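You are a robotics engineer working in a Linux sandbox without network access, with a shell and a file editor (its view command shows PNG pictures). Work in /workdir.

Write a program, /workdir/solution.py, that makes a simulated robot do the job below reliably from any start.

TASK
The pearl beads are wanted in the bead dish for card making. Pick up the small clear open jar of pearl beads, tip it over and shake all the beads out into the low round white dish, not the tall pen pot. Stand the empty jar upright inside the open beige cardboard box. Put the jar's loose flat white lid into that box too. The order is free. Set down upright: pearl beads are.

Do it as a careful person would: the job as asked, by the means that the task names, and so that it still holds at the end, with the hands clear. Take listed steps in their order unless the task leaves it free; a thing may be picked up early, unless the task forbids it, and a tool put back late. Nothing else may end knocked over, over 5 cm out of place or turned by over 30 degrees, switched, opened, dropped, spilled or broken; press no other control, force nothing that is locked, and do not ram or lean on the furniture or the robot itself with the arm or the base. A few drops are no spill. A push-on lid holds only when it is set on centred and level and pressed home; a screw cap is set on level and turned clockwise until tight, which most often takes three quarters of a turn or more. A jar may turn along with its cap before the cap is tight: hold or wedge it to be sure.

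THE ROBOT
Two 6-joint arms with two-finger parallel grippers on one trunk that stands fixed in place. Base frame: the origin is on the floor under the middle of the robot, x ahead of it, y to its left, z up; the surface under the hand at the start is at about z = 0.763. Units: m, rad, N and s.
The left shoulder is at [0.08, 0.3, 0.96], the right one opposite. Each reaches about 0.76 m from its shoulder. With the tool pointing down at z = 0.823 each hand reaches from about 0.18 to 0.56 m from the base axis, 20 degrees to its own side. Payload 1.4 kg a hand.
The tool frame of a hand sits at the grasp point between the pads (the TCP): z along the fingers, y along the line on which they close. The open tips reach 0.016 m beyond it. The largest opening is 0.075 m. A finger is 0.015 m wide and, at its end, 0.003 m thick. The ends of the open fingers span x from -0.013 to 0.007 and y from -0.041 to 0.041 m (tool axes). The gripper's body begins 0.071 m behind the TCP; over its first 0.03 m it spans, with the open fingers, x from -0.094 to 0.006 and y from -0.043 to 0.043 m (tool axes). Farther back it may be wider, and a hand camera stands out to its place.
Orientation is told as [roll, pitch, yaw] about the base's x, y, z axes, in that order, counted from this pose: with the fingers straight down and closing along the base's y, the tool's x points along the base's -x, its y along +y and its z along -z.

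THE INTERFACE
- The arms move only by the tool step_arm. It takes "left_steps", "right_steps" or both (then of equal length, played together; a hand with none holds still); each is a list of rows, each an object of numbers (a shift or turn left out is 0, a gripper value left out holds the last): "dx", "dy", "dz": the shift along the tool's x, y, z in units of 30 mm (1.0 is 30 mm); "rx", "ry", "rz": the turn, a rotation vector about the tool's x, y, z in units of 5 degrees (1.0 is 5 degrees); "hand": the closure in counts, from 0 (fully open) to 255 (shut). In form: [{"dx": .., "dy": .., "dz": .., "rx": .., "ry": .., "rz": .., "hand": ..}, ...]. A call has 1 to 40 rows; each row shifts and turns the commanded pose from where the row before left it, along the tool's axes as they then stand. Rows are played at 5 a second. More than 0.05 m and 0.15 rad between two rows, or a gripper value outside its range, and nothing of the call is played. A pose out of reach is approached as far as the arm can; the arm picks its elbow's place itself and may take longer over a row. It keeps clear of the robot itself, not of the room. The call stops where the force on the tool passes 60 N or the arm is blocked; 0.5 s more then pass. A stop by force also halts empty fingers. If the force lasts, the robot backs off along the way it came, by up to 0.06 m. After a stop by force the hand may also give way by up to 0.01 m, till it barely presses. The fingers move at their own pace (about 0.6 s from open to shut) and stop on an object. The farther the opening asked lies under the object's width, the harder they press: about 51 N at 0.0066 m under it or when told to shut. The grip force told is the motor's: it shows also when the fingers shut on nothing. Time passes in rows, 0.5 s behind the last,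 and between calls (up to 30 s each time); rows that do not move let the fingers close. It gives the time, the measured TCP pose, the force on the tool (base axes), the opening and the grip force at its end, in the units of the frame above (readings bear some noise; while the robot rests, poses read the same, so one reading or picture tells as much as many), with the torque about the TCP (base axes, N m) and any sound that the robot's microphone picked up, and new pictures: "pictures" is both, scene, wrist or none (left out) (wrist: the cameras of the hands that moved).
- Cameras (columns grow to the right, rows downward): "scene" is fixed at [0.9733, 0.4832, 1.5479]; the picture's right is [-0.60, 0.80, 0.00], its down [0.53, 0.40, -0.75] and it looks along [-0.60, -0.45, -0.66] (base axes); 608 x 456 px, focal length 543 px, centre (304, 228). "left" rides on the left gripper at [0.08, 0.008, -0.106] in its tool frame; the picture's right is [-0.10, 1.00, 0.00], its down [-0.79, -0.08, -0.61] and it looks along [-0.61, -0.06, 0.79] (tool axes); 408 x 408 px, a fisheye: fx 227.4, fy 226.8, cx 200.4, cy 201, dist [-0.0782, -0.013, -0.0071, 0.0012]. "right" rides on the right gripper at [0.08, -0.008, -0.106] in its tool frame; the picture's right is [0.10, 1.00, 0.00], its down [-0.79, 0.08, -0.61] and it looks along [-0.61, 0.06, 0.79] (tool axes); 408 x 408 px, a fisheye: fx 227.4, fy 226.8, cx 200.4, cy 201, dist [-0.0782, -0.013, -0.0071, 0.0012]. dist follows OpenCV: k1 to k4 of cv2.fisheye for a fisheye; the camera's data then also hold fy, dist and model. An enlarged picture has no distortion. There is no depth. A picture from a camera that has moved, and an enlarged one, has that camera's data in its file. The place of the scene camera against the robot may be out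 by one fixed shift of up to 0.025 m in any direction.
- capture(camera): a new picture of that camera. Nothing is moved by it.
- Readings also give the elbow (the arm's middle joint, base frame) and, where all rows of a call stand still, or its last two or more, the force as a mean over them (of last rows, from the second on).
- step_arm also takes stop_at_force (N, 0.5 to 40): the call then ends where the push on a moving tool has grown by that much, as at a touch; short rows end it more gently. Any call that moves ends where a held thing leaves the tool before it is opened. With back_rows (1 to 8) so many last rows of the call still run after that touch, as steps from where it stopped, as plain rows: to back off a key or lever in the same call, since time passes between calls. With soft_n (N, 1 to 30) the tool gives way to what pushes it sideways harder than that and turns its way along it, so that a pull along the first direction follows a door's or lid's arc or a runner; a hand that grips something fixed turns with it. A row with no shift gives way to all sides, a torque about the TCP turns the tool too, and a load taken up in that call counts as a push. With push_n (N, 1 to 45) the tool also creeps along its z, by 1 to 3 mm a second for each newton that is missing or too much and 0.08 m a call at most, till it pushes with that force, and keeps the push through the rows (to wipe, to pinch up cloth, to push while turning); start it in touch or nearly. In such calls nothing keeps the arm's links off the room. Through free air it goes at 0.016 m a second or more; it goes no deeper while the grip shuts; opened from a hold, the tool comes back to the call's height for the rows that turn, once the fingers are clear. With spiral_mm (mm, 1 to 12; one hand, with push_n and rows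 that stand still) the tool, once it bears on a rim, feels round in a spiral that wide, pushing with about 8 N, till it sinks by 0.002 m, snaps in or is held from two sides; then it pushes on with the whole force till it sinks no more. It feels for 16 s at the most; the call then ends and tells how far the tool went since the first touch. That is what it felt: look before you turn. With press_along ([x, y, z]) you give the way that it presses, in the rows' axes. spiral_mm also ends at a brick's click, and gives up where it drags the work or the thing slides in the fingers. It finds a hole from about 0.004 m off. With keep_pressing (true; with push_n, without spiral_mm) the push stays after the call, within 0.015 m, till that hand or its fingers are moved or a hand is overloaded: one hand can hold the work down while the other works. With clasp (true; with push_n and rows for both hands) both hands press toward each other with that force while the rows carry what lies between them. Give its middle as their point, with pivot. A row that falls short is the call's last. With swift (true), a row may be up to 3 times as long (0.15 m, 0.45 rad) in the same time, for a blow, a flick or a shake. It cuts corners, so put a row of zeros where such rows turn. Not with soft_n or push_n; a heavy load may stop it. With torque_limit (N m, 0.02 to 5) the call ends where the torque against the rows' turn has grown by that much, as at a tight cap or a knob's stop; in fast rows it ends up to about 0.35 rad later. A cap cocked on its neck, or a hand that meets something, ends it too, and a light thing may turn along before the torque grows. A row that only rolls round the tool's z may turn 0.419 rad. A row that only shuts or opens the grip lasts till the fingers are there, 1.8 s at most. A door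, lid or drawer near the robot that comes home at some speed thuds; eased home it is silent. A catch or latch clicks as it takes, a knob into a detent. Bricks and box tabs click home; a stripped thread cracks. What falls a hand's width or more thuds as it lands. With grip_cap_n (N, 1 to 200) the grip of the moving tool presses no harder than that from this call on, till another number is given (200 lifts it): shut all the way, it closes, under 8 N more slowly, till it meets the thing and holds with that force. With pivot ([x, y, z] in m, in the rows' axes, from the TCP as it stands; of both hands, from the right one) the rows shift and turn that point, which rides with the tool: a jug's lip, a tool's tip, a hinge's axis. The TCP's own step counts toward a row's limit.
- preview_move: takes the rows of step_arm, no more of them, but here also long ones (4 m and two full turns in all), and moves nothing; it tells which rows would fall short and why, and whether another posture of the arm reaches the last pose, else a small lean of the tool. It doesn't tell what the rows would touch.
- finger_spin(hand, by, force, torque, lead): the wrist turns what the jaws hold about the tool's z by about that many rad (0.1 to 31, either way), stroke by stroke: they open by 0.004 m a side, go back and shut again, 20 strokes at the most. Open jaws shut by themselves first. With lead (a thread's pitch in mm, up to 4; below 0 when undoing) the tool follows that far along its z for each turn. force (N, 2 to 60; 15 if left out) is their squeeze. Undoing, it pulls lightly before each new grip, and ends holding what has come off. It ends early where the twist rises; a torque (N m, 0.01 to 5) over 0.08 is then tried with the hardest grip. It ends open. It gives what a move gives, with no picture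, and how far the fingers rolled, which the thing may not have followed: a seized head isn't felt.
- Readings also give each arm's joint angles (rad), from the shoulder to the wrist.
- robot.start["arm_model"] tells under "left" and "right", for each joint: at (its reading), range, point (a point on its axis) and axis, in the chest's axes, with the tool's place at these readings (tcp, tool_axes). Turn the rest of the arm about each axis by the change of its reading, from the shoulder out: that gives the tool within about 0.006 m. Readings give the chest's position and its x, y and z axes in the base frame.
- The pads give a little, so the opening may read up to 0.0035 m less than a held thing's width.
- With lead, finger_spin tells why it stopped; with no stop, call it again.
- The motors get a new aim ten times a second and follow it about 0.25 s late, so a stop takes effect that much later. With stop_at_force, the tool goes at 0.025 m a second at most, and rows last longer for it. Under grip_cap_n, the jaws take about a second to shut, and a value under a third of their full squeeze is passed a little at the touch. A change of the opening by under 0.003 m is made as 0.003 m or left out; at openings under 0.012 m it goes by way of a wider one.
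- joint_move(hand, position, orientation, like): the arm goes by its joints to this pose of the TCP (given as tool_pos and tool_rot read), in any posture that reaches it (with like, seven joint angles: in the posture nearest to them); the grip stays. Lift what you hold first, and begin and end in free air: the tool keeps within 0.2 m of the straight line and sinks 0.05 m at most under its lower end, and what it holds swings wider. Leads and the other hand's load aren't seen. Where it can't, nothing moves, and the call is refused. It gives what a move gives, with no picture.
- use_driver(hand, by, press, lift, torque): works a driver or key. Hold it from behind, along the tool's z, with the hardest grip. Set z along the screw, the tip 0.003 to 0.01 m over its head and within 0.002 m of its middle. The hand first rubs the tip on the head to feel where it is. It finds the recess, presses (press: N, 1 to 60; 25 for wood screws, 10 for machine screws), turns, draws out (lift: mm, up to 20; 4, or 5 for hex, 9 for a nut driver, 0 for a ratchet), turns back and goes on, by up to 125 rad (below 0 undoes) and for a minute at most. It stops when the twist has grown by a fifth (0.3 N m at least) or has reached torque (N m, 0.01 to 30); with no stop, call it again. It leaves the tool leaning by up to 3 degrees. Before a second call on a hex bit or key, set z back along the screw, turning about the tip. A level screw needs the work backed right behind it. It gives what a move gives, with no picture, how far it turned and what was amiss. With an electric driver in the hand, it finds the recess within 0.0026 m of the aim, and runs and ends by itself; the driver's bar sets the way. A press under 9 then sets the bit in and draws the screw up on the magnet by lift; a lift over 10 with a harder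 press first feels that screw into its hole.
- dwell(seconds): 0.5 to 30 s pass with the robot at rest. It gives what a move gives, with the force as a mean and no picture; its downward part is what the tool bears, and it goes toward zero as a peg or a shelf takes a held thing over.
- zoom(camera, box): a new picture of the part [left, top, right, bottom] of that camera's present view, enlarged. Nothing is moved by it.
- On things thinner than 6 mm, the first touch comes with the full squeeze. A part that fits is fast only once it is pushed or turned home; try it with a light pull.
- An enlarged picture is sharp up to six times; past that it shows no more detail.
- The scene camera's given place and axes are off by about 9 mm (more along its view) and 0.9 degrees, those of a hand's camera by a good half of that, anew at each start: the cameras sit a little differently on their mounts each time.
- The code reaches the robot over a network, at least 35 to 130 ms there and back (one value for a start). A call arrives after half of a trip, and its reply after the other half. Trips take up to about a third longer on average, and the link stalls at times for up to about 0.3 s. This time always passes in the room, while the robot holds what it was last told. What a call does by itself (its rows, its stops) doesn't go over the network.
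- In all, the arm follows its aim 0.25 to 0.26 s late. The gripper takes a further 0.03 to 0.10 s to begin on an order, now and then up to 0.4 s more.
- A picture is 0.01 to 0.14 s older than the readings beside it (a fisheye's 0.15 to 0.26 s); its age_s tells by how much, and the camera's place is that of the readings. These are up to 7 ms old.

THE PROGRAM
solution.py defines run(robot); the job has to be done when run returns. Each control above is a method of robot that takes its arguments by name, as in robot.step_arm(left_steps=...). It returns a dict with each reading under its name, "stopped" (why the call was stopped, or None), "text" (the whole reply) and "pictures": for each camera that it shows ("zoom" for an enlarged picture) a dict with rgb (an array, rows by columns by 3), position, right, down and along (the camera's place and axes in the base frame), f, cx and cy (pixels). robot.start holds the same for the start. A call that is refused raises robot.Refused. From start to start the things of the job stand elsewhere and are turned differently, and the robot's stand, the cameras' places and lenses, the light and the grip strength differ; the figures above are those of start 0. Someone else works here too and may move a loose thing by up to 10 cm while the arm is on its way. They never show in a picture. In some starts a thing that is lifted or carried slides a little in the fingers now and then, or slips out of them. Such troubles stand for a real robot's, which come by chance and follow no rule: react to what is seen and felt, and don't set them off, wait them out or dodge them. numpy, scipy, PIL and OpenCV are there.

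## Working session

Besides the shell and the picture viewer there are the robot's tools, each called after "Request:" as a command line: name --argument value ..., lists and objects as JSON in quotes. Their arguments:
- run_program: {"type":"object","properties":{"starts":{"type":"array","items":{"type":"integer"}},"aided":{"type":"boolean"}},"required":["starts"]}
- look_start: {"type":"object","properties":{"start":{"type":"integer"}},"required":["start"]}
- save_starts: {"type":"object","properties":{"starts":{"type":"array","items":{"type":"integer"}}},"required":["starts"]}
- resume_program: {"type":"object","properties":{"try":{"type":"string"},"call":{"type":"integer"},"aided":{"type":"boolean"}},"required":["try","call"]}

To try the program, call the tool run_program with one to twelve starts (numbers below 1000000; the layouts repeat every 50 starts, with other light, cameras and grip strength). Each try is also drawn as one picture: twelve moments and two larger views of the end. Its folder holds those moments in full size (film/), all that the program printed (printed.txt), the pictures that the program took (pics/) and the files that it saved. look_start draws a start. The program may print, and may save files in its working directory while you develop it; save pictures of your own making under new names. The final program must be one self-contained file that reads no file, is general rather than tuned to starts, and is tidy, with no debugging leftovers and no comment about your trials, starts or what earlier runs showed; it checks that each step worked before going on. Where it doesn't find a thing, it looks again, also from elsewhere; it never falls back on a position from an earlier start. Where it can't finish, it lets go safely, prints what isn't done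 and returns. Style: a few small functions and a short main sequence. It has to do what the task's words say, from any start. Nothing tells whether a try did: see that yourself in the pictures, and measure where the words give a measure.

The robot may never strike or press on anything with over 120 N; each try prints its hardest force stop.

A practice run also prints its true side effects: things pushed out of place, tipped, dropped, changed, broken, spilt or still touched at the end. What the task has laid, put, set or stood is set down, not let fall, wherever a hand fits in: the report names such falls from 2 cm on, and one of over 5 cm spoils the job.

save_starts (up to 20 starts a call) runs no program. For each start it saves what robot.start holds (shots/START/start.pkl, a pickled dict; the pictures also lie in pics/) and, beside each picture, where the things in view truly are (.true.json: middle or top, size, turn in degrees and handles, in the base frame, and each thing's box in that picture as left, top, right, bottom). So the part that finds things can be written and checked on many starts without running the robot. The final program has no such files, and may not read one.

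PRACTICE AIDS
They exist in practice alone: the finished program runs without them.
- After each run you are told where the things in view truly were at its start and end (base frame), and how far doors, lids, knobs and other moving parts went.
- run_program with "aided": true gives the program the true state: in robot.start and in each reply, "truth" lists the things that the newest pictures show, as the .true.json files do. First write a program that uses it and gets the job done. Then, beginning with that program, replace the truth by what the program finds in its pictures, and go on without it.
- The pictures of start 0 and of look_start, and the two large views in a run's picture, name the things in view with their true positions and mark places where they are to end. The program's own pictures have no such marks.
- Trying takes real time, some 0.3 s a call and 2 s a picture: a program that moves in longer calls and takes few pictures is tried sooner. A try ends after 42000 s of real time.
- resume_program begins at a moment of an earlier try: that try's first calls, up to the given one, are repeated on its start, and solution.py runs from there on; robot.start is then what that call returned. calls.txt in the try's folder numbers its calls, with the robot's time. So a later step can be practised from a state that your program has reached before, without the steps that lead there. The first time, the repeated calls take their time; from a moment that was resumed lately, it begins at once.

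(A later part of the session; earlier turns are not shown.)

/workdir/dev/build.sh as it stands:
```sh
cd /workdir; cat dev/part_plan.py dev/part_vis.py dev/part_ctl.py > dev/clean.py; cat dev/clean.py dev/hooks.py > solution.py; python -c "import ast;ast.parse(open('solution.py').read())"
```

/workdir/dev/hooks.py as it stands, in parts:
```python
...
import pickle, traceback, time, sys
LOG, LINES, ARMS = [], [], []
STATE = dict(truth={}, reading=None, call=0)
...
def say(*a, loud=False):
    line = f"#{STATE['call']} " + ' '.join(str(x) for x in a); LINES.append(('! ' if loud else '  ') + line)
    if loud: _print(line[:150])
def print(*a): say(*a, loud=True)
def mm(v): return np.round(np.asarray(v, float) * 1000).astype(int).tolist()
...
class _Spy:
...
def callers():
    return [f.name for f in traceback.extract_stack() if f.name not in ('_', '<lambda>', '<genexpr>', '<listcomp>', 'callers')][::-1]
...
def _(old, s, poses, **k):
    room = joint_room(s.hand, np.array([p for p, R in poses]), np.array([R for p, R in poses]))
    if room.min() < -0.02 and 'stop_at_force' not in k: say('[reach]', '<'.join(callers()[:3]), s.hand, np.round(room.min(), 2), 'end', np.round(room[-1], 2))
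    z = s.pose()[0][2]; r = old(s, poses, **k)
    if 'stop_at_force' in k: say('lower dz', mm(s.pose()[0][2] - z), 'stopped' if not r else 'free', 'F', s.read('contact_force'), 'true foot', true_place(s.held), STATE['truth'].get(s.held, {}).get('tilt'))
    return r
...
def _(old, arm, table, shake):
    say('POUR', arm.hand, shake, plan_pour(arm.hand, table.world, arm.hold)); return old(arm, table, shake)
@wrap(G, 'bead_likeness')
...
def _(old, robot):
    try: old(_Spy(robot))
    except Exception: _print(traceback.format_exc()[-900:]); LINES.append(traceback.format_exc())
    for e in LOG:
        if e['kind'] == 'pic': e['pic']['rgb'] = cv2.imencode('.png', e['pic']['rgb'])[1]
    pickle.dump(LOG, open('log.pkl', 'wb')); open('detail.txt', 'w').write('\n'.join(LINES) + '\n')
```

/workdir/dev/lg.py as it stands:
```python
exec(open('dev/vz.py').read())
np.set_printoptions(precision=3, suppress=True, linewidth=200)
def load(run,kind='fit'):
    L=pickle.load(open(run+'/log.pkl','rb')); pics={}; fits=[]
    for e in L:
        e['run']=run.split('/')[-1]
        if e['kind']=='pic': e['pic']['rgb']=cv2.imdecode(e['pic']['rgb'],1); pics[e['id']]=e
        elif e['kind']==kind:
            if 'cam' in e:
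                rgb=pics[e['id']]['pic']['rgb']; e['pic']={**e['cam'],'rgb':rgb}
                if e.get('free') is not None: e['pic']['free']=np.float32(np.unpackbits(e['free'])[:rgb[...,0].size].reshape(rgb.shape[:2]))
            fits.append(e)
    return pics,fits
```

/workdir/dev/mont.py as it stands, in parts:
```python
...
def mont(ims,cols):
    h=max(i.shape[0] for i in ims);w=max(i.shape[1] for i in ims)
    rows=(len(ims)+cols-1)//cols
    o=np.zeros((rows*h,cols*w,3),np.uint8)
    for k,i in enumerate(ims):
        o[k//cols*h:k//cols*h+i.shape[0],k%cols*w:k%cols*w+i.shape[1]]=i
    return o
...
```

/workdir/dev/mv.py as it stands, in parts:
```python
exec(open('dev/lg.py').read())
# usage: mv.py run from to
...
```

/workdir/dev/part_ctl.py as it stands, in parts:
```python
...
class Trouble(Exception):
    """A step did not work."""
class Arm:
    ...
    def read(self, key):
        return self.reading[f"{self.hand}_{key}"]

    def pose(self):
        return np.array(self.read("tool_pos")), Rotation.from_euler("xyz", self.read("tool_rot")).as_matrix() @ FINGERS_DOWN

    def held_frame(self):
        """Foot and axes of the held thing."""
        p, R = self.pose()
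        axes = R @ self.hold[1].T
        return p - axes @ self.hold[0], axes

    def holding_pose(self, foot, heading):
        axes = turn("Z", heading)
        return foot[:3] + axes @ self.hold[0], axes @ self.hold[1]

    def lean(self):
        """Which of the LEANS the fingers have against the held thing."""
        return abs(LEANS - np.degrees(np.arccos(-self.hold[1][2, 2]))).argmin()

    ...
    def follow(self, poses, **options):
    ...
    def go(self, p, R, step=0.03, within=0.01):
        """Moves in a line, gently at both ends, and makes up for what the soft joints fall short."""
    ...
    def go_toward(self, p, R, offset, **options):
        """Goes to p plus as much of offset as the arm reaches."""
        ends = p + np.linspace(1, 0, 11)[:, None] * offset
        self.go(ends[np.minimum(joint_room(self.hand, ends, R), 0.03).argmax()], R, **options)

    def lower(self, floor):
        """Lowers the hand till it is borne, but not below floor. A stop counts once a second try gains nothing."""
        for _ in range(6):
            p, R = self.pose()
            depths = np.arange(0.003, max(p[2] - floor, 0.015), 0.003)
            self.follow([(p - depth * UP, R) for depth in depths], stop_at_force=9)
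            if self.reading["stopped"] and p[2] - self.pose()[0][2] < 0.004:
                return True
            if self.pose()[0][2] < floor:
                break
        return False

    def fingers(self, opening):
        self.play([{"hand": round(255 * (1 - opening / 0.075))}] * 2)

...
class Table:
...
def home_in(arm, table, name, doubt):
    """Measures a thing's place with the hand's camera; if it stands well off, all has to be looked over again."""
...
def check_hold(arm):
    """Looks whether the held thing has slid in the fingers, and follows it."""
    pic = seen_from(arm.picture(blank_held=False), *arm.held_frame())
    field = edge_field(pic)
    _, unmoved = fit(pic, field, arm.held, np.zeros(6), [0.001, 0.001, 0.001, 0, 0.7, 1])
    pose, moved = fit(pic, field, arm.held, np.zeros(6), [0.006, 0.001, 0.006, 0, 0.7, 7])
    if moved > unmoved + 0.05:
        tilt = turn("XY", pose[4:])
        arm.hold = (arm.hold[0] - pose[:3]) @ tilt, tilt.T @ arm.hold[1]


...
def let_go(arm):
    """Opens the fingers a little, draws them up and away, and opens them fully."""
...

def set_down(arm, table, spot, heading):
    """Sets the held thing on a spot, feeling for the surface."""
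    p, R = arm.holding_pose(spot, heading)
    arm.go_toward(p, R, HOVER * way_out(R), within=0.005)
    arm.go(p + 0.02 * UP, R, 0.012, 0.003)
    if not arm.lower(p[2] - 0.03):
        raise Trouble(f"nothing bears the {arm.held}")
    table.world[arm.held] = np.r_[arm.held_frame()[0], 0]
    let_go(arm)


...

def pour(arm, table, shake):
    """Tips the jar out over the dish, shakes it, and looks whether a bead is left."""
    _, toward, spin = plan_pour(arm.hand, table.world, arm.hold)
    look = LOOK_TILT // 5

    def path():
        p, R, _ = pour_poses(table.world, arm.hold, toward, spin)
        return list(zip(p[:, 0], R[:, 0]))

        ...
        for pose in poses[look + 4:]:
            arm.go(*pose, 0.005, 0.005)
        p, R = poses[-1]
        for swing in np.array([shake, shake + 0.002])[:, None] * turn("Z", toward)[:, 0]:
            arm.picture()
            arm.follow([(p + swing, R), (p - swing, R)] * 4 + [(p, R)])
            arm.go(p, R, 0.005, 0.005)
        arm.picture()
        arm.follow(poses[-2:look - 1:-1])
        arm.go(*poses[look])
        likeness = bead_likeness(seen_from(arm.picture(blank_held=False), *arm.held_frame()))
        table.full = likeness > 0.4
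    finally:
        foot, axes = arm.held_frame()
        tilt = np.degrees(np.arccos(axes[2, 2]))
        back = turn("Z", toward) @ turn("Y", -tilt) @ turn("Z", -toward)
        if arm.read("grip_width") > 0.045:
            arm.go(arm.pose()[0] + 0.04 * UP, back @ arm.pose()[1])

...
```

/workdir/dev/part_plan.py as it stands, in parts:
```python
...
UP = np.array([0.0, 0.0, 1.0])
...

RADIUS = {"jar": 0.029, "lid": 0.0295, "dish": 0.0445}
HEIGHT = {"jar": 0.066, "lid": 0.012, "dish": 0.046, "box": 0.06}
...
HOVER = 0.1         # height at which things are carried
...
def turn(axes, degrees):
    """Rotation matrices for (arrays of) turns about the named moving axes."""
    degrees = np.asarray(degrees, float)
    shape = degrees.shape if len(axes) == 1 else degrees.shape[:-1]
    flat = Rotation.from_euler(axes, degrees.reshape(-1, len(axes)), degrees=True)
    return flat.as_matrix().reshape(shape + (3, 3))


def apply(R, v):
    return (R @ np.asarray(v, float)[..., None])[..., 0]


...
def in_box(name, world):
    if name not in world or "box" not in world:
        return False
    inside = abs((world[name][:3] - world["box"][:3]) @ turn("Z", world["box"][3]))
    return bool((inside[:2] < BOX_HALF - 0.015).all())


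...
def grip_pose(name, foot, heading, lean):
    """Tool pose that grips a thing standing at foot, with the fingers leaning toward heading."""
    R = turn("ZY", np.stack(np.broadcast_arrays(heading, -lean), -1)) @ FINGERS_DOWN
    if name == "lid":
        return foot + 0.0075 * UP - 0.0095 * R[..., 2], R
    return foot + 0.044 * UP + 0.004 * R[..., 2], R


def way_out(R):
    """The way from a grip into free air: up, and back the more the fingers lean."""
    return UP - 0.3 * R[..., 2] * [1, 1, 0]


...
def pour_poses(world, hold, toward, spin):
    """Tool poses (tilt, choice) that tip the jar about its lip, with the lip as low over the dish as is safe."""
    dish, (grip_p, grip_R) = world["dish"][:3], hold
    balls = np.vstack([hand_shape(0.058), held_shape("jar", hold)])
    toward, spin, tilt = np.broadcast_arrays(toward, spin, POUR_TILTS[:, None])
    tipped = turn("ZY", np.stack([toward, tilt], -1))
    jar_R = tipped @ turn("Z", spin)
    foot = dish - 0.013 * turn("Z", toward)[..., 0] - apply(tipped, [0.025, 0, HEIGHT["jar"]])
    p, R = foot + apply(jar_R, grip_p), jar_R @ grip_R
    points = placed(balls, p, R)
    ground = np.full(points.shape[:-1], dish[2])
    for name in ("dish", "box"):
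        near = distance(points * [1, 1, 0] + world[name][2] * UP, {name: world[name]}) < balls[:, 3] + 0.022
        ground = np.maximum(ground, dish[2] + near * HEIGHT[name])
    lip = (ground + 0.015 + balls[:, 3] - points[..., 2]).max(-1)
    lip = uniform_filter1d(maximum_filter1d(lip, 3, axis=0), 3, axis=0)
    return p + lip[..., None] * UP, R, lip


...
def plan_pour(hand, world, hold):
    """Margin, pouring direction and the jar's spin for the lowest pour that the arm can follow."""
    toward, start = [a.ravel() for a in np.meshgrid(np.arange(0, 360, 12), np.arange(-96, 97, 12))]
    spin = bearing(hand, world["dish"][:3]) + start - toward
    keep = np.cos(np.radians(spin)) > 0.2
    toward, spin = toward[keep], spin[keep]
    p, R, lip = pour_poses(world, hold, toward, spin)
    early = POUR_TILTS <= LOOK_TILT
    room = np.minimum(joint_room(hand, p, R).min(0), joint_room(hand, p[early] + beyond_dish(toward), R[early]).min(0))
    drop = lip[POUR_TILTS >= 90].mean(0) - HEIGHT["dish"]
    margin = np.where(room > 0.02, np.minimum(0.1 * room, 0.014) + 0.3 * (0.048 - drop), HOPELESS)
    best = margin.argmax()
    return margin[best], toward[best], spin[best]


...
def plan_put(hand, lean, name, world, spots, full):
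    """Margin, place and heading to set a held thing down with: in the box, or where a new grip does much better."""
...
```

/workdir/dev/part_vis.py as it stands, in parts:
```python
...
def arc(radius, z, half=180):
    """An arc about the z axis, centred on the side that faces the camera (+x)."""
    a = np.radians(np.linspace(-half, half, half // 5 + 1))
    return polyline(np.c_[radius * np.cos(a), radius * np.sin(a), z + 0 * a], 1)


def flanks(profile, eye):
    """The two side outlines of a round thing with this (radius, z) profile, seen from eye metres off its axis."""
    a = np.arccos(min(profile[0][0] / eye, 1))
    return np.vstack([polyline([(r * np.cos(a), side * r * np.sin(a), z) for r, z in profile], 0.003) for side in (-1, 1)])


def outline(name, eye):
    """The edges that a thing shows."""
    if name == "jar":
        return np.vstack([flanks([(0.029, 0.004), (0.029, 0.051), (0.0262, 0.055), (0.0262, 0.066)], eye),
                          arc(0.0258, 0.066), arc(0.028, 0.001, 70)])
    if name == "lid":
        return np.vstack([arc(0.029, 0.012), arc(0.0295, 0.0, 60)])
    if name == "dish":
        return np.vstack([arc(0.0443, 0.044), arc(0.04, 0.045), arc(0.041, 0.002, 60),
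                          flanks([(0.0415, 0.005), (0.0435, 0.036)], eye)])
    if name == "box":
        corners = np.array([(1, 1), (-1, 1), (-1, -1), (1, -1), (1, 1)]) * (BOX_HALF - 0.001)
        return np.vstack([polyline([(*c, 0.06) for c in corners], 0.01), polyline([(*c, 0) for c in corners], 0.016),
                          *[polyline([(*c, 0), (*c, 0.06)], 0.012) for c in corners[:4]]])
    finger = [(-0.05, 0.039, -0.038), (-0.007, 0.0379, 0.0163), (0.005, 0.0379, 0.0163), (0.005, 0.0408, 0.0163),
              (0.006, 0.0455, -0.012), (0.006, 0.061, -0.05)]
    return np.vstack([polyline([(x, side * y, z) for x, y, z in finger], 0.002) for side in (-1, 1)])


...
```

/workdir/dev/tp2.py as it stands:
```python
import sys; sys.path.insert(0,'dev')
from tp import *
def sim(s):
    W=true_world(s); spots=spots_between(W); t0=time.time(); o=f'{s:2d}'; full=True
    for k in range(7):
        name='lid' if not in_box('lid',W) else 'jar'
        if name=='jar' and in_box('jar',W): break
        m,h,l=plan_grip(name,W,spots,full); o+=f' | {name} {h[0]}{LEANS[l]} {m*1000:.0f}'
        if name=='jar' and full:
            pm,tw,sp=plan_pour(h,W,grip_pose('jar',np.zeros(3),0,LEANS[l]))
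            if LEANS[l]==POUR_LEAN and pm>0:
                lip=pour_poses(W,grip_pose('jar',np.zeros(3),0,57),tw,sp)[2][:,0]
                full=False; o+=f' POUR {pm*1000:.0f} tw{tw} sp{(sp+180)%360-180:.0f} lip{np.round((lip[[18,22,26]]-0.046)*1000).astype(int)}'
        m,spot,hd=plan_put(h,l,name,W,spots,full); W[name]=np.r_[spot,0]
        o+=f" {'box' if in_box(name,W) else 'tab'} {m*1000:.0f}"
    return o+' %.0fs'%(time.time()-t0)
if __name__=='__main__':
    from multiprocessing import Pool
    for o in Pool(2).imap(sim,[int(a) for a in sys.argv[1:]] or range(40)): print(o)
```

View /workdir/dev/out/a.png

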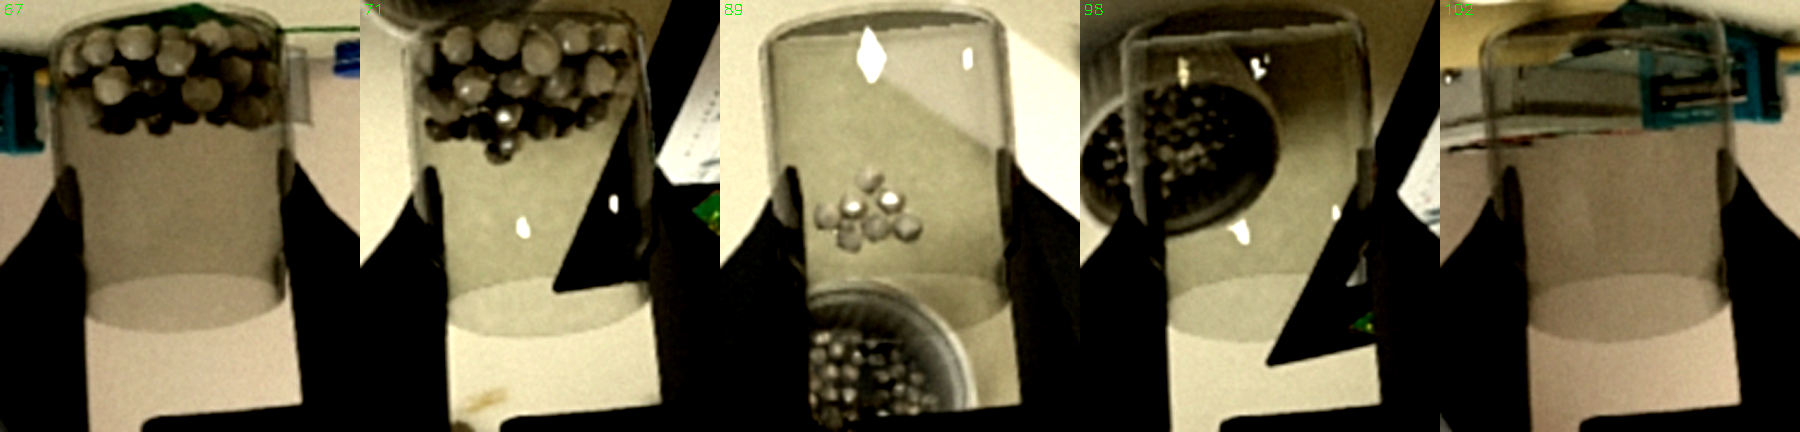

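```bash
cd /workdir; cat > dev/ed.py <<'E'
def rep(f,*pairs):
    s=open('dev/'+f).read()
    for a,b in zip(pairs[::2],pairs[1::2]):
        assert s.count(a)==1,(s.count(a),a)
        s=s.replace(a,b)
    open('dev/'+f,'w').write(s)
def between(f,a,b,new):
    s=open('dev/'+f).read(); i=s.index(a); j=s.index(b,i) if b else len(s)
    open('dev/'+f,'w').write(s[:i]+new+s[j:])
E
python - <<'E'
import sys; sys.path.insert(0,'dev')
from ed import *
rep('part_vis.py','''np.vstack([arc(0.029, 0.012), arc(0.0295, 0.0, 60)])''','''np.vstack([arc(0.0292, 0.012), arc(0.0297, 0.0, 60)])''',
'''arc(0.0443, 0.044), arc(0.04, 0.045), arc(0.041, 0.002, 60),
                          flanks([(0.0415, 0.005), (0.0435, 0.036)], eye)''','''arc(0.045, 0.0445), arc(0.0406, 0.0455), arc(0.0416, 0.002, 60),
                          flanks([(0.0422, 0.005), (0.0442, 0.036)], eye)''')
rep('part_plan.py','"dish": 0.0445}','"dish": 0.045}','foot + 0.0075 * UP - 0.0095','foot + 0.0105 * UP - 0.0095',
'''    foot = dish - 0.013 * turn("Z", toward)[..., 0] - apply(tipped, [0.025, 0, HEIGHT["jar"]])
''','''    short = np.interp(tilt, [100, 130], [0.014, 0.019])[..., None]
    foot = dish - short * turn("Z", toward)[..., 0] - apply(tipped, [0.025, 0, HEIGHT["jar"]])
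''','balls[:, 3] + 0.022','balls[:, 3] + 0.008','ground + 0.015 +','ground + 0.011 +','0.3 * (0.048 - drop)','0.3 * (0.04 - drop)')
between('part_ctl.py','    def lower(','    def fingers(','''    def lower(self, height, doubt):
        """Lowers the hand till it is borne, which should be within doubt of height."""
        for _ in range(3):
            p, R = self.pose()
            depths = np.arange(0.002, p[2] - height + doubt + 0.012, 0.002)
            self.follow([(p - depth * UP, R) for depth in depths], stop_at_force=5)
            if self.pose()[0][2] < height + doubt:
                return bool(self.reading["stopped"])
        return False

''')
between('part_ctl.py','def set_down(','def pour(','''def set_down(arm, table, spot, heading, doubt):
    """Sets the held thing on a spot, feeling for the surface."""
    p, R = arm.holding_pose(spot, heading)
    arm.go_toward(p, R, HOVER * way_out(R), within=0.005)
    arm.go(p + 0.06 * way_out(R), R, 0.012, 0.003)
    arm.go(p + (doubt + 0.006) * UP, R, 0.012, 0.006)
    if not arm.lower(p[2], doubt):
        raise Trouble(f"the {arm.held} does not come to rest where it should")
    table.world[arm.held] = np.r_[arm.held_frame()[0], 0]
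    let_go(arm)


def put(arm, table):
    """Sets the held thing into the box, or on the way to its aim where a new grip is needed."""
    name, world = arm.held, table.world
    margin, spot, heading = plan_put(arm.hand, arm.lean(), name, world, table.spots, table.full)
    if in_box(name, {**world, name: spot}):
        p, R = arm.holding_pose(spot, heading)
        arm.go_toward(p + HOVER * way_out(R), R, 0.02 * UP - 0.1 * R[:, 2] * [1, 1, 0])
        check_hold(arm)
        home_in(arm, table, "box", 0.015)
        margin, spot, heading = plan_put(arm.hand, arm.lean(), name, world, table.spots, table.full)
    if margin < -0.008:
        raise Trouble(f"no safe place for the {name}")
    set_down(arm, table, spot, heading, 0.013 if in_box(name, {**world, name: spot}) else 0.024)
    if not in_box(name, world):
        home_in(arm, table, name, 0.008)


''')
rep('part_ctl.py','''        arm.follow(poses[-2:look - 1:-1])
        arm.go(*poses[look])
''','''        arm.follow(poses[-2:look + 3:-1])
        check_hold(arm)
''','''    if moved > unmoved + 0.05:''','''    if moved > unmoved + 0.02 + 6 * np.linalg.norm(pose[:3]) + 0.005 * abs(pose[5]):''')
s=open('dev/hooks.py').read()
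s=s.replace("""    if 'stop_at_force' in k: say(""","""    if 'pour' in callers()[:2] and s.held == 'jar' and STATE['truth']:
        j, d, ax = STATE['truth']['jar'], STATE['truth']['dish'], s.held_frame()[1][:, 2]; a = np.radians(j['tilt']); u = ax * [1, 1, 0] / (np.hypot(*ax[:2]) + 1e-9)
        lip = np.subtract(j['centre'], d['centre']) + 0.033 * (u * np.sin(a) + UP * np.cos(a)) + 0.025 * (u * np.cos(a) - UP * np.sin(a)) - 0.023 * UP
        if j['tilt'] > 85: LIPS.append((j['tilt'], *mm([lip @ u, lip @ np.cross(UP, u), lip[2]])))
    if 'stop_at_force' in k: say(""").replace("LOG, LINES, ARMS = [], [], []","LOG, LINES, ARMS, LIPS = [], [], [], []")
s=s.replace("; return old(arm, table, shake)","""
    try: return old(arm, table, shake)
    finally: say('LIPS', [min(LIPS, key=lambda l: abs(l[0] - t)) for t in (95, 110, 120, 130)] if LIPS else '', LIPS[-1:]); LIPS.clear()""")
s=s.replace("    try: old(_Spy(robot))\n","    spy = _Spy(robot)\n    try: old(spy); spy.capture(camera='scene')\n")
open('dev/hooks.py','w').write(s)
E
bash dev/build.sh; python dev/tp2.py 0 1 6 30 32 | cut -c1-140
cat > dev/sp.py <<'E'
exec(open('dev/lg.py').read())
# final scene picture with specks that were not there at the first survey; usage: sp.py runs...
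ims=[]
for run in sys.argv[1:]:
    pics,_=load(run); S=[e['pic'] for e in pics.values() if e['pic']['rgb'].shape==(456,608,3) and abs(e['pic']['cx']-304)<30 and e['pic']['f']<900]
    def speck(p):
        g=np.log(p['rgb'].mean(2,dtype=np.float32)+10); g=cv2.GaussianBlur(g,(0,0),0.8); return g-cv2.medianBlur(np.uint8(g*40),11)/40.-0.0125
    a,b=speck(S[0]),speck(S[-1]); d=cv2.GaussianBlur(abs(b),(0,0),1.2)-cv2.dilate(cv2.GaussianBlur(abs(a),(0,0),1.2),np.ones((5,5)))
    n,lab,st,cen=cv2.connectedComponentsWithStats(np.uint8(d>0.022)); im=S[-1]['rgb'][...,::-1].copy(); k=0
    busy=cv2.GaussianBlur(np.float32(abs(b)>0.05),(0,0),7)
    for (x,y,w,h,ar),c in zip(st[1:],cen[1:]):
        if 2<ar<60 and max(w,h)<10 and busy[int(c[1]),int(c[0])]<0.12: cv2.circle(im,(int(c[0]),int(c[1])),11,(0,0,255),1); k+=1
    cv2.putText(im,run[5:],(5,20),0,0.6,(0,255,255),2); ims.append(im if len(sys.argv)<8 else cv2.resize(im,None,fx=0.8,fy=0.8,interpolation=cv2.INTER_AREA)); print(run,k,end='; ')
cv2.imwrite('dev/out/s.png',mont(ims,3 if len(ims)<7 else 4))
E
cat > dev/su.sh <<'E'
# short summary of runs
for r in "$@"; do echo "== $r"; grep -h '^!\|truth\]\|stopped\]\|reach\]\|text\]\|LIPS\|likeness\|lower\|plan_grip\|Error' $r/detail.txt | sed 's/ F \[[^]]*\]//; s/true foot //' | cut -c1-135; done
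E
```

```text
multiprocessing.pool.RemoteTraceback: 
"""
Traceback (most recent call last):
  File "/workdir/dev/tp2.py", line 11, in sim
    if LEANS[l]==POUR_LEAN and pm>0:
                 ^^^^^^^^^
NameError: name 'POUR_LEAN' is not defined
"""

The above exception was the direct cause of the following exception:

Traceback (most recent call last):
  File "/workdir/dev/tp2.py", line 19, in <module>
    for o in Pool(2).imap(sim,[int(a) for a in sys.argv[1:]] or range(40)): print(o)
             ~~~~~~~~~~~~^^^^^^^^^^^^^^^^^^^^^^^^^^^^^^^^^^^^^^^^^^^^^^^^^
NameError: name 'POUR_LEAN' is not defined
```

Request:
run_program --starts '[2,5,7,11,27,32]' --aided true

```text
start 2: the program ran to its end; ended at 255 s after 182 calls; force stops 0; side effects: none; picture: runs/010_start2/film.png
truly, at the start (base frame, m): pearl beads jar middle [0.536, 0.175, 0.796], turned 180.0 degrees; bead dish middle [0.427, 0.373, 0.786], turned -141.0 degrees; card box top [0.418, 0.01, 0.765], turned -79.0 degrees; jar lid middle [0.413, 0.148, 0.769], turned -89.0 degrees; card box middle [0.418, 0.01, 0.793], turned -79.0 degrees; cover of the winter card middle [0.698, 0.332, 0.767], turned to -0.0 degrees (shut 0.0, open 170.0); gift tag middle [0.729, 0.176, 0.773], turned -123.0 degrees; press cover plate middle [0.762, -0.336, 0.806], turned to 0.0 degrees (shut 0.0, open 108.0); craft mat middle [0.75, 0.353, 0.765], turned -89.0 degrees; press bed middle [0.764, -0.335, 0.798], slid to 0.0 (shut 0.0, open 0.25); paper sheet middle [0.627, 0.607, 0.765], its own corners [[0.605, 0.733, 0.764], [0.503, 0.638, 0.764], [0.65, 0.48, 0.767], [0.752, 0.575, 0.767]], 100% lying open; paper sheet middle [0.63, 0.611, 0.765], its own corners [[0.605, 0.737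, 0.764], [0.505, 0.64, 0.764], [0.655, 0.485, 0.767], [0.755, 0.582, 0.767]], 100% lying open; gift tag middle [0.745, 0.488, 0.776], turned -76.0 degrees; gift tag middle [0.809, 0.205, 0.774], turned -130.0 degrees; gift tag middle [0.821, 0.419, 0.773], turned -69.0 degrees; gift tag middle [0.835, 0.271, 0.779], turned -125.0 degrees
truly, at the end (base frame, m): pearl beads jar middle [0.467, -0.025, 0.8], turned 99.0 degrees; bead dish middle [0.434, 0.4, 0.786], turned -153.0 degrees; card box top [0.511, 0.007, 0.765], turned -79.0 degrees; jar lid middle [0.533, 0.004, 0.773], turned -86.0 degrees; card box middle [0.511, 0.007, 0.793], turned -79.0 degrees
truly, parts that move: cover of the winter card turns from 0 (shut) to 170 (open) degrees: -0 at the start, -0 to -0 on the way, -0 at the end; press cover plate turns from 0 (shut) to 108 (open) degrees: 0 at the start, 0 to 0 on the way, 0 at the end; press bed slides from 0 (shut) to 250 (open) mm: 0 at the start, 0 to 0 on the way, 0 at the end
#29 Trouble: the box stands elsewhere
#46 Trouble: the lid does not come to rest where it should
#181 Not done: []

start 5: the program ran to its end; ended at 313 s after 219 calls; force stops 0; side effects: none; picture: runs/010_start5/film.png
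truly, at the start (base frame, m): pearl beads jar middle [0.492, 0.058, 0.789], turned -79.0 degrees; bead dish middle [0.433, 0.326, 0.779], turned 148.0 degrees; card box top [0.553, -0.119, 0.757], turned -37.0 degrees; jar lid middle [0.474, 0.161, 0.762], turned -83.0 degrees; card box middle [0.553, -0.119, 0.786], turned -37.0 degrees; cover of the winter card middle [0.738, 0.373, 0.759], turned to -0.0 degrees (shut 0.0, open 170.0); gift tag middle [0.785, 0.221, 0.765], turned -117.0 degrees; craft mat middle [0.788, 0.399, 0.757], turned -83.0 degrees; paper sheet middle [0.639, 0.639, 0.757], its own corners [[0.604, 0.762, 0.756], [0.512, 0.657, 0.756], [0.675, 0.515, 0.759], [0.767, 0.621, 0.759]], 100% lying open; paper sheet middle [0.642, 0.644, 0.758], its own corners [[0.603, 0.766, 0.756], [0.514, 0.659, 0.756], [0.68, 0.521, 0.759], [0.769, 0.628, 0.759]], 100% lying open
truly, at the end (base frame, m): pearl beads jar middle [0.521, -0.171, 0.793], turned -78.0 degrees; bead dish middle [0.433, 0.325, 0.779], turned 148.0 degrees; card box top [0.553, -0.119, 0.757], turned -37.0 degrees; jar lid middle [0.565, -0.117, 0.766], turned -136.0 degrees; card box middle [0.553, -0.119, 0.786], turned -37.0 degrees
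truly, parts that move: cover of the winter card turns from 0 (shut) to 170 (open) degrees: -0 at the start, -0 to -0 on the way, -0 at the end; press cover plate turns from 0 (shut) to 108 (open) degrees: 0 at the start, 0 to 0 on the way, 0 at the end; press bed slides from 0 (shut) to 250 (open) mm: 0 at the start, 0 to 0 on the way, 0 at the end; press crank turns from 0 (shut) to 1800 (open) degrees: 0 at the start, 0 to 0 on the way, 0 at the end; floating hinge of the press cover slides from 0 (shut) to 1 (open) mm: -0.3 at the start, -0.3 to -0.3 on the way, -0.3 at the end
#42 Trouble: the lid does not come to rest where it should
#174 Trouble: the jar stands elsewhere
#218 Not done: []

start 7: the program ran to its end; ended at 299 s after 206 calls; force stops 1, the hardest at 63 N; side effects: spilled 27 ml or g; dish was pushed out of place; something was spilt; picture: runs/010_start7/film.png
truly, at the start (base frame, m): pearl beads jar middle [0.529, -0.022, 0.796], turned -123.0 degrees; bead dish middle [0.341, 0.166, 0.786], turned 9.0 degrees; card box top [0.424, -0.302, 0.764], turned -22.0 degrees; jar lid middle [0.425, 0.011, 0.769], turned -96.0 degrees; card box middle [0.424, -0.302, 0.793], turned -22.0 degrees; paper sheet middle [0.693, 0.44, 0.765], its own corners [[0.687, 0.568, 0.763], [0.573, 0.486, 0.763], [0.7, 0.311, 0.766], [0.813, 0.393, 0.766]], 100% lying open; paper sheet middle [0.697, 0.444, 0.765], its own corners [[0.687, 0.572, 0.763], [0.576, 0.487, 0.763], [0.706, 0.316, 0.766], [0.818, 0.4, 0.766]], 100% lying open; cover of the winter card middle [0.73, 0.159, 0.766], turned to -0.0 degrees (shut 0.0, open 170.0); press cover plate middle [0.712, -0.512, 0.805], turned to 0.0 degrees (shut 0.0, open 108.0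); press bed middle [0.715, -0.511, 0.797], slid to 0.0 (shut 0.0, open 0.25); gift tag middle [0.795, 0.308, 0.775], turned -83.0 degrees; craft mat middle [0.784, 0.173, 0.764], turned -96.0 degrees
truly, at the end (base frame, m): pearl beads jar middle [0.399, -0.358, 0.8], turned -94.0 degrees; bead dish middle [0.375, 0.255, 0.786], turned 20.0 degrees; card box top [0.424, -0.302, 0.764], turned -22.0 degrees; jar lid middle [0.446, -0.279, 0.773], turned -136.0 degrees; card box middle [0.424, -0.302, 0.793], turned -22.0 degrees
truly, parts that move: cover of the winter card turns from 0 (shut) to 170 (open) degrees: -0 at the start, -0 to -0 on the way, -0 at the end; press cover plate turns from 0 (shut) to 108 (open) degrees: 0 at the start, 0 to 0 on the way, 0 at the end; press bed slides from 0 (shut) to 250 (open) mm: 0 at the start, 0 to 0 on the way, 0 at the end; press crank turns from 0 (shut) to 1800 (open) degrees: 0 at the start, 0 to 0 on the way, 0 at the end
#110 Trouble: the left arm stopped: stopped in row 3 (left hand): the force on the tool passed its limit at 63 N (the readings are from after the stop
#205 Not done: []

start 11: the program ran to its end; ended at 261 s after 174 calls; force stops 0; side effects: none; picture: runs/010_start11/film.png
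truly, at the start (base frame, m): pearl beads jar middle [0.524, 0.076, 0.794], turned -162.0 degrees; bead dish middle [0.474, 0.389, 0.784], turned 166.0 degrees; card box top [0.582, -0.11, 0.763], turned 157.0 degrees; jar lid middle [0.486, 0.196, 0.767], turned -83.0 degrees; card box middle [0.582, -0.11, 0.791], turned 157.0 degrees; cover of the winter card middle [0.75, 0.409, 0.765], turned to -0.0 degrees (shut 0.0, open 170.0); gift tag middle [0.797, 0.257, 0.771], turned -117.0 degrees; craft mat middle [0.799, 0.435, 0.763], turned -83.0 degrees
truly, at the end (base frame, m): pearl beads jar middle [0.561, -0.17, 0.798], turned -148.0 degrees; bead dish middle [0.474, 0.389, 0.784], turned 166.0 degrees; card box top [0.582, -0.111, 0.763], turned 157.0 degrees; jar lid middle [0.596, -0.103, 0.771], turned -149.0 degrees; card box middle [0.582, -0.111, 0.791], turned 157.0 degrees
truly, parts that move: cover of the winter card turns from 0 (shut) to 170 (open) degrees: -0 at the start, -0 to -0 on the way, -0 at the end; press cover plate turns from 0 (shut) to 108 (open) degrees: 0 at the start, 0 to 0 on the way, 0 at the end; press bed slides from 0 (shut) to 250 (open) mm: 0 at the start, 0 to 0 on the way, 0 at the end; press crank turns from 0 (shut) to 1800 (open) degrees: 0 at the start, 0 to 0 on the way, 0 at the end; press roller turns from 0 (shut) to 360 (open) degrees: -0 at the start, -0 to -0 on the way, -0 at the end; floating hinge of the press cover slides from 0 (shut) to 1 (open) mm: -0.3 at the start, -0.3 to -0.3 on the way, -0.3 at the end
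#130 Trouble: the jar is not where it was
#173 Not done: []

start 27: the program ran to its end; ended at 288 s after 191 calls; force stops 0; side effects: none; picture: runs/010_start27/film.png
truly, at the start (base frame, m): pearl beads jar middle [0.728, -0.089, 0.792], turned -33.0 degrees; bead dish middle [0.482, 0.228, 0.782], turned 21.0 degrees; card box top [0.529, -0.231, 0.76], turned 103.0 degrees; jar lid middle [0.5, 0.034, 0.765], turned -94.0 degrees; card box middle [0.529, -0.231, 0.789], turned 103.0 degrees; paper sheet middle [0.753, 0.472, 0.761], its own corners [[0.741, 0.6, 0.759], [0.631, 0.514, 0.759], [0.765, 0.344, 0.762], [0.875, 0.43, 0.762]], 100% lying open; paper sheet middle [0.756, 0.476, 0.761], its own corners [[0.742, 0.604, 0.76], [0.634, 0.515, 0.76], [0.771, 0.349, 0.763], [0.879, 0.437, 0.763]], 100% lying open; cover of the winter card middle [0.8, 0.193, 0.763], turned to -0.0 degrees (shut 0.0, open 170.0)
truly, at the end (base frame, m): pearl beads jar middle [0.475, -0.242, 0.796], turned -16.0 degrees; bead dish middle [0.482, 0.228, 0.782], turned 21.0 degrees; card box top [0.529, -0.231, 0.76], turned 104.0 degrees; jar lid middle [0.558, -0.221, 0.769], turned 165.0 degrees; card box middle [0.529, -0.231, 0.789], turned 104.0 degrees
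truly, parts that move: cover of the winter card turns from 0 (shut) to 170 (open) degrees: -0 at the start, -0 to -0 on the way, -0 at the end; press cover plate turns from 0 (shut) to 108 (open) degrees: 0 at the start, 0 to 0 on the way, 0 at the end; press bed slides from 0 (shut) to 250 (open) mm: 0 at the start, 0 to 0 on the way, 0 at the end; press crank turns from 0 (shut) to 1800 (open) degrees: 0 at the start, 0 to 0 on the way, 0 at the end
#164 Trouble: the jar does not come to rest where it should
#190 Not done: []

start 32: the program ran to its end; ended at 639 s after 403 calls; force stops 0; side effects: none; picture: runs/010_start32/film.png
truly, at the start (base frame, m): pearl beads jar middle [0.61, -0.029, 0.791], turned 56.0 degrees; bead dish middle [0.628, 0.2, 0.781], turned -120.0 degrees; card box top [0.708, -0.186, 0.76], turned 90.0 degrees; jar lid middle [0.513, 0.088, 0.764], turned -94.0 degrees; card box middle [0.708, -0.186, 0.788], turned 90.0 degrees; cover of the winter card middle [0.812, 0.247, 0.762], turned to -0.0 degrees (shut 0.0, open 170.0); press cover plate middle [0.82, -0.424, 0.801], turned to 0.0 degrees (shut 0.0, open 108.0)
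truly, at the end (base frame, m): pearl beads jar middle [0.641, -0.172, 0.795], turned 34.0 degrees; bead dish middle [0.632, 0.204, 0.781], turned -122.0 degrees; card box top [0.708, -0.186, 0.76], turned 90.0 degrees; jar lid middle [0.702, -0.199, 0.768], turned -150.0 degrees; card box middle [0.708, -0.186, 0.788], turned 90.0 degrees; press cover plate middle [0.82, -0.424, 0.801], turned to 0.0 degrees (shut 0.0, open 108.0); press bed middle [0.823, -0.423, 0.793], slid to 0.0 (shut 0.0, open 0.25)
truly, parts that move: cover of the winter card turns from 0 (shut) to 170 (open) degrees: -0 at the start, -0 to -0 on the way, -0 at the end; press cover plate turns from 0 (shut) to 108 (open) degrees: 0 at the start, 0 to 0 on the way, 0 at the end; press bed slides from 0 (shut) to 250 (open) mm: 0 at the start, 0 to 0 on the way, 0 at the end; press crank turns from 0 (shut) to 1800 (open) degrees: 0 at the start, 0 to 0 on the way, 0 at the end; press roller turns from 0 (shut) to 360 (open) degrees: -0 at the start, -0 to -0 on the way, -0 at the end; roller bearings slides from 0 (shut) to 3 (open) mm: -0 at the start, -0 to -0 on the way, -0 at the end; floating hinge of the press cover slides from 0 (shut) to 1 (open) mm: -0.3 at the start, -0.3 to -0.3 on the way, -0.3 at the end
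#36 Trouble: the lid does not come to rest where it should
#55 Trouble: the lid does not come to rest where it should
#184 Trouble: the jar does not come to rest where it should
#238 Trouble: not found: jar
#270 Trouble: not found: jar
#302 Trouble: not found: jar
#334 Trouble: not found: jar
#366 Trouble: not found: jar
#398 Trouble: not found: jar
#402 Not done: ['standing the jar in the box']
```

```bash
cd /workdir; bash dev/su.sh runs/010_start{2,5,11,27,32} | grep -v "not found"; sed -n '/plan_grip \[.jar/,/Trouble/p' runs/010_start7/detail.txt | head -48 | cut -c1-150
```

```text
== runs/010_start2
  #11 plan_grip ['lid'] 19 left 4
  #16 [truth] box moved by [93, -3, 0] tilt 0
  #23 [truth] lid moved by [3, 3, 0] tilt 0
! #29 Trouble: the box stands elsewhere
  #44 lower dz -7 stopped [0.538 0.002 0.778] 1
  #45 lower dz 0 stopped [0.537 0.004 0.778] 1
  #46 lower dz -1 stopped [0.538 0.002 0.777] 1
! #46 Trouble: the lid does not come to rest where it should
  #68 lower dz -5 stopped [0.533 0.004 0.774] 2
  #69 [truth] lid moved by [0, 0, -8] tilt 0
  #82 plan_grip ['jar'] 16 left 8
  #117 [truth] dish moved by [1, 4, 0] tilt 0
  #119 [truth] dish moved by [2, 8, 0] tilt 0
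  #127 bead likeness 0.56
  #128 LIPS [(93, -12, 5, 18), (108, -13, 9, 24), (118, -16, 11, 31), (129, -13, 7, 39)] [(128, -5, 6, 35)]
  #149 [truth] dish moved by [1, 4, 0] tilt 0
  #151 [truth] dish moved by [3, 11, 0] tilt 0
  #159 bead likeness 0.25
  #160 LIPS [(93, -10, 7, 16), (108, -11, 11, 21), (118, -14, 9, 27), (128, -11, 10, 37)] [(128, -1, 7, 35)]
  #171 lower dz -12 stopped [ 0.468 -0.025  0.767] 3
! #181 Not done: []
== runs/010_start5
  #11 plan_grip ['lid'] 16 right 6
  #40 lower dz -6 stopped [ 0.565 -0.12   0.775] 1
  #41 lower dz 0 stopped [ 0.565 -0.12   0.776] 1
  #42 lower dz 0 stopped [ 0.565 -0.12   0.776] 1
! #42 Trouble: the lid does not come to rest where it should
  #60 lower dz -10 stopped [ 0.565 -0.117  0.766] 1
  #61 [truth] lid moved by [0, 0, -7] tilt 0
  #74 plan_grip ['jar'] 16 left 8
  #122 bead likeness 0.79
  #123 LIPS [(95, -4, 1, 16), (110, -7, 1, 16), (121, -8, 3, 27), (130, -8, 2, 31)] [(130, -6, 3, 32)]
  #154 bead likeness 0.22
  #155 LIPS [(96, -6, 0, 14), (111, -6, 1, 17), (120, -8, 1, 27), (130, -8, 1, 29)] [(130, -8, 2, 32)]
  #162 lower dz -8 stopped [0.471 0.157 0.774] 0
  #163 [truth] jar moved by [0, 2, -18] tilt 0
  #171 plan_grip ['jar'] 9 right 4
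  #173 [truth] jar moved by [-36, 63, 0] tilt 0
! #174 Trouble: the jar stands elsewhere
  #184 plan_grip ['jar'] 7 right 6
  #208 lower dz -16 stopped [ 0.523 -0.171  0.76 ] 1
  #210 [truth] jar moved by [-3, 0, 0] tilt 0
! #218 Not done: []
== runs/010_start11
  #11 plan_grip ['lid'] 16 right 6
  #41 lower dz -18 stopped [ 0.596 -0.102  0.765] 3
  #56 plan_grip ['jar'] 16 left 8
  #104 bead likeness 0.24
  #105 LIPS [(95, -11, 2, 24), (111, -11, 1, 31), (121, -13, 1, 37), (130, -11, 2, 49)] [(131, -11, 0, 40)]
  #112 lower dz -28 stopped [0.486 0.17  0.761] 1
  #121 plan_grip ['jar'] 13 right 5
  #126 [truth] jar moved by [-73, -14, 0] tilt 0
! #130 Trouble: the jar is not where it was
  #141 plan_grip ['jar'] 14 right 4
  #163 lower dz -11 stopped [ 0.559 -0.179  0.763] 11
  #164 [truth] jar moved by [3, 9, -5] tilt 0
! #173 Not done: []
== runs/010_start27
  #11 plan_grip ['lid'] 18 right 3
  #35 lower dz -15 stopped [ 0.559 -0.22   0.764] 1
  #49 plan_grip ['jar'] 3 right 9
  #70 lower dz -30 stopped [0.496 0.04  0.759] 0
  #79 plan_grip ['jar'] 16 left 8
  #91 [truth] jar moved by [-2, -2, 0] tilt 1
  #125 bead likeness 0.22
  #126 LIPS [(96, -7, -3, 15), (111, -8, -2, 17), (121, -9, -4, 27), (131, -10, -5, 31)] [(131, -9, -5, 31)]
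  #130 lower dz -29 stopped [0.503 0.018 0.758] 4
  #131 [truth] jar moved by [3, -2, -2] tilt 0
  #139 plan_grip ['jar'] 15 right 3
  #162 lower dz -2 stopped [ 0.476 -0.249  0.763] 1
  #163 lower dz 0 stopped [ 0.48  -0.248  0.763] 2
  #164 lower dz 1 stopped [ 0.484 -0.248  0.762] 2
! #164 Trouble: the jar does not come to rest where it should
  #181 lower dz -15 stopped [ 0.474 -0.243  0.763] 2
! #190 Not done: []
== runs/010_start32
  #10 plan_grip ['lid'] 4 right 6
  #34 lower dz -4 stopped [ 0.703 -0.202  0.77 ] 1
  #35 lower dz 4 stopped [ 0.706 -0.202  0.774] 1
  #36 lower dz -3 stopped [ 0.706 -0.202  0.771] 1
! #36 Trouble: the lid does not come to rest where it should
  #53 lower dz -1 stopped [ 0.705 -0.196  0.774] 1
  #54 lower dz 0 stopped [ 0.705 -0.196  0.774] 1
  #55 lower dz 0 stopped [ 0.705 -0.197  0.774] 1
! #55 Trouble: the lid does not come to rest where it should
  #72 lower dz -2 stopped [ 0.705 -0.198  0.773] 1
  #73 lower dz -5 stopped [ 0.702 -0.199  0.767] 1
  #74 [truth] lid moved by [0, 0, -5] tilt 0
  #87 plan_grip ['jar'] 3 left 9
  #125 [truth] dish moved by [3, 3, 0] tilt 0
  #135 bead likeness 0.28
  #136 LIPS [(96, -16, -3, 24), (110, -18, -2, 32), (121, -20, -6, 37), (130, -17, -11, 42)] [(130, -17, -10, 41)]
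  #141 lower dz -36 stopped [0.513 0.083 0.758] 2
  #151 plan_grip ['jar'] 0 right 4
  #182 lower dz 3 stopped [ 0.647 -0.176  0.783] 0
  #183 lower dz -2 stopped [ 0.647 -0.176  0.782] 0
  #184 lower dz -1 stopped [ 0.647 -0.176  0.781] 0
! #184 Trouble: the jar does not come to rest where it should
  #201 lower dz -2 stopped [ 0.643 -0.171  0.768] 1
  #202 [truth] jar moved by [-2, -1, -7] tilt 0
! #402 Not done: ['standing the jar in the box']
  #69 plan_grip ['jar'] 16 left 8
  #72 sight<home_in<pick jar 0.64 d=[8, 9, -13] [ 0.  -0.5  4. ] off [-2, 3, -14]
  #75 sight<home_in<pick jar 0.69 d=[-8, 3, 0] [0.  2.8 6.5] off [2, 7, -12]
  #77 sight<home_in<pick jar 0.69 d=[-6, 3, -1] [0.  0.  3.2] off [7, 6, -12]
  #82 t=111.4 fingers left 0 w=0.057 F=[-0.9, -0.3, 1.0]
  #85 check_hold<pick<next_step jar 0.52 d=[0, -1, 1] [ 0.  -0.7  2.2] 
  #85 check_hold<pick<next_step jar 0.53 d=[-1, -1, 1] [ 0.  -0.8  2.7] 
  #85 POUR left 0.01 (np.float64(0.019791237149565755), np.int64(252), np.float64(-345.0255433697388))
  #89 check_hold<pour<next_step jar 0.55 d=[-2, -1, 1] [ 0.  -1.4  2.8] 
  #89 check_hold<pour<next_step jar 0.56 d=[-2, -1, 1] [ 0.  -1.4  3.2] 
  #90 sight<home_in<pour dish 0.67 d=[-17, -15, -27] [0.  2.7 0.2] off [0, 5, -39]
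  #91 [truth] dish moved by [22, 35, 0] tilt 0
  #92 [truth] dish moved by [-3, 10, 0] tilt 0
  #93 [truth] dish moved by [-2, 4, 0] tilt 0
  #102 [truth] dish moved by [-1, -3, 3] tilt 7
  #106 [truth] dish moved by [0, -3, 3] tilt 14
  #108 [truth] dish moved by [3, 4, -8] tilt 0
  #108 [stopped] stopped in row 3 (left hand): the force on the tool passed its limit at 63 N (the readings are from after the stop); the commanded po
  #109 [truth] dish moved by [-3, -8, 0] tilt 0
  #110 LIPS [(89, 45, 2, -8), (89, 45, 2, -8), (89, 45, 2, -8), (89, 45, 2, -8)] [(89, 45, 2, -8)]
! #110 Trouble: the left arm stopped: stopped in row 3 (left hand): the force on the tool passed its limit at 63 N (the readings are from after the st
  #175 plan_grip ['jar'] 15 right 3
  #178 sight<home_in<pick jar 0.77 d=[-1, 18, 23] [ 0.   1.8 -3.7] off [9, 21, 13]
  #182 sight<home_in<pick jar 0.76 d=[4, 2, 0] [ 0.   2.4 -3.5] off [5, 19, 11]
  #184 sight<home_in<pick jar 0.65 d=[2, 1, 0] [ 0.   2.4 -3.3] off [2, 16, 11]
  #186 t=264.6 fingers right 0 w=0.0562 F=[-1.3, 0.1, 1.1]
  #189 check_hold<pick<next_step jar 0.51 d=[2, -1, 2] [ 0.  -0.6  0.2] 
  #189 check_hold<pick<next_step jar 0.52 d=[2, -1, 4] [ 0.  -0.6 -1.5] 
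  #189 plan_put ['right', 'jar'] 16 [ 0.397 -0.358  0.756] 62.26607504962468
  #191 check_hold<put<next_step jar 0.51 d=[3, -1, 0] [ 0.  -0.5 -1.5] 
  #191 check_hold<put<next_step jar 0.52 d=[4, -1, -1] [ 0.  -0.5 -1.9] 
  #192 sight<home_in<put box 0.53 d=[13, -18, 10] [157.1  -2.9  -3.8] off [10, -19, 2]
  #192 sight<search<home_in box 0.38 d=[6, 4, -7] [69.9  0.5 -2.4] off [-17, -27, -15]
  #192 sight<search<home_in box 0.31 d=[-1, -5, -5] [154.4  -0.5   2.2] off [55, 54, -13]
  #192 sight<search<home_in box 0.29 d=[2, 1, 7] [167.2  -0.8   0.1] off [29, 71, -1]
  #192 sight<search<home_in box 0.23 d=[-4, 4, -10] [126.9   2.    4.7] off [52, -37, -18]
  #192 plan_put ['right', 'jar'] 16 [ 0.401 -0.368  0.767] 60.63518656125807
  #197 lower dz -14 stopped F [2.4, -1.4, -0.8] true foot [ 0.4   -0.361  0.765] 7
  #198 [truth] jar moved by [-1, 3, -3] tilt 0
  #198 t=287.0 fingers right 0.069 w=0.0692 F=[-3.1, 0.7, 0.7]
  #200 t=291.5 fingers right 0.075 w=0.0751 F=[1.5, 1.3, -1.6]
  #203 sight<home_in<check_box box 0.69 d=[14, 9, -4] [157.5  -0.9  -4.8] off [14, -2, 0]
  #204 sight<check_box<next_step lid 0.85 d=[21, -2, 7] [ 0.  -0.1 -3. ] off [11, -4, 3]
  #204 sight<check_box<next_step jar 0.81 d=[10, -5, -8] [ 0.  -0.3 -1.9] off [12, -3, -8]
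! #205 Not done: []
```

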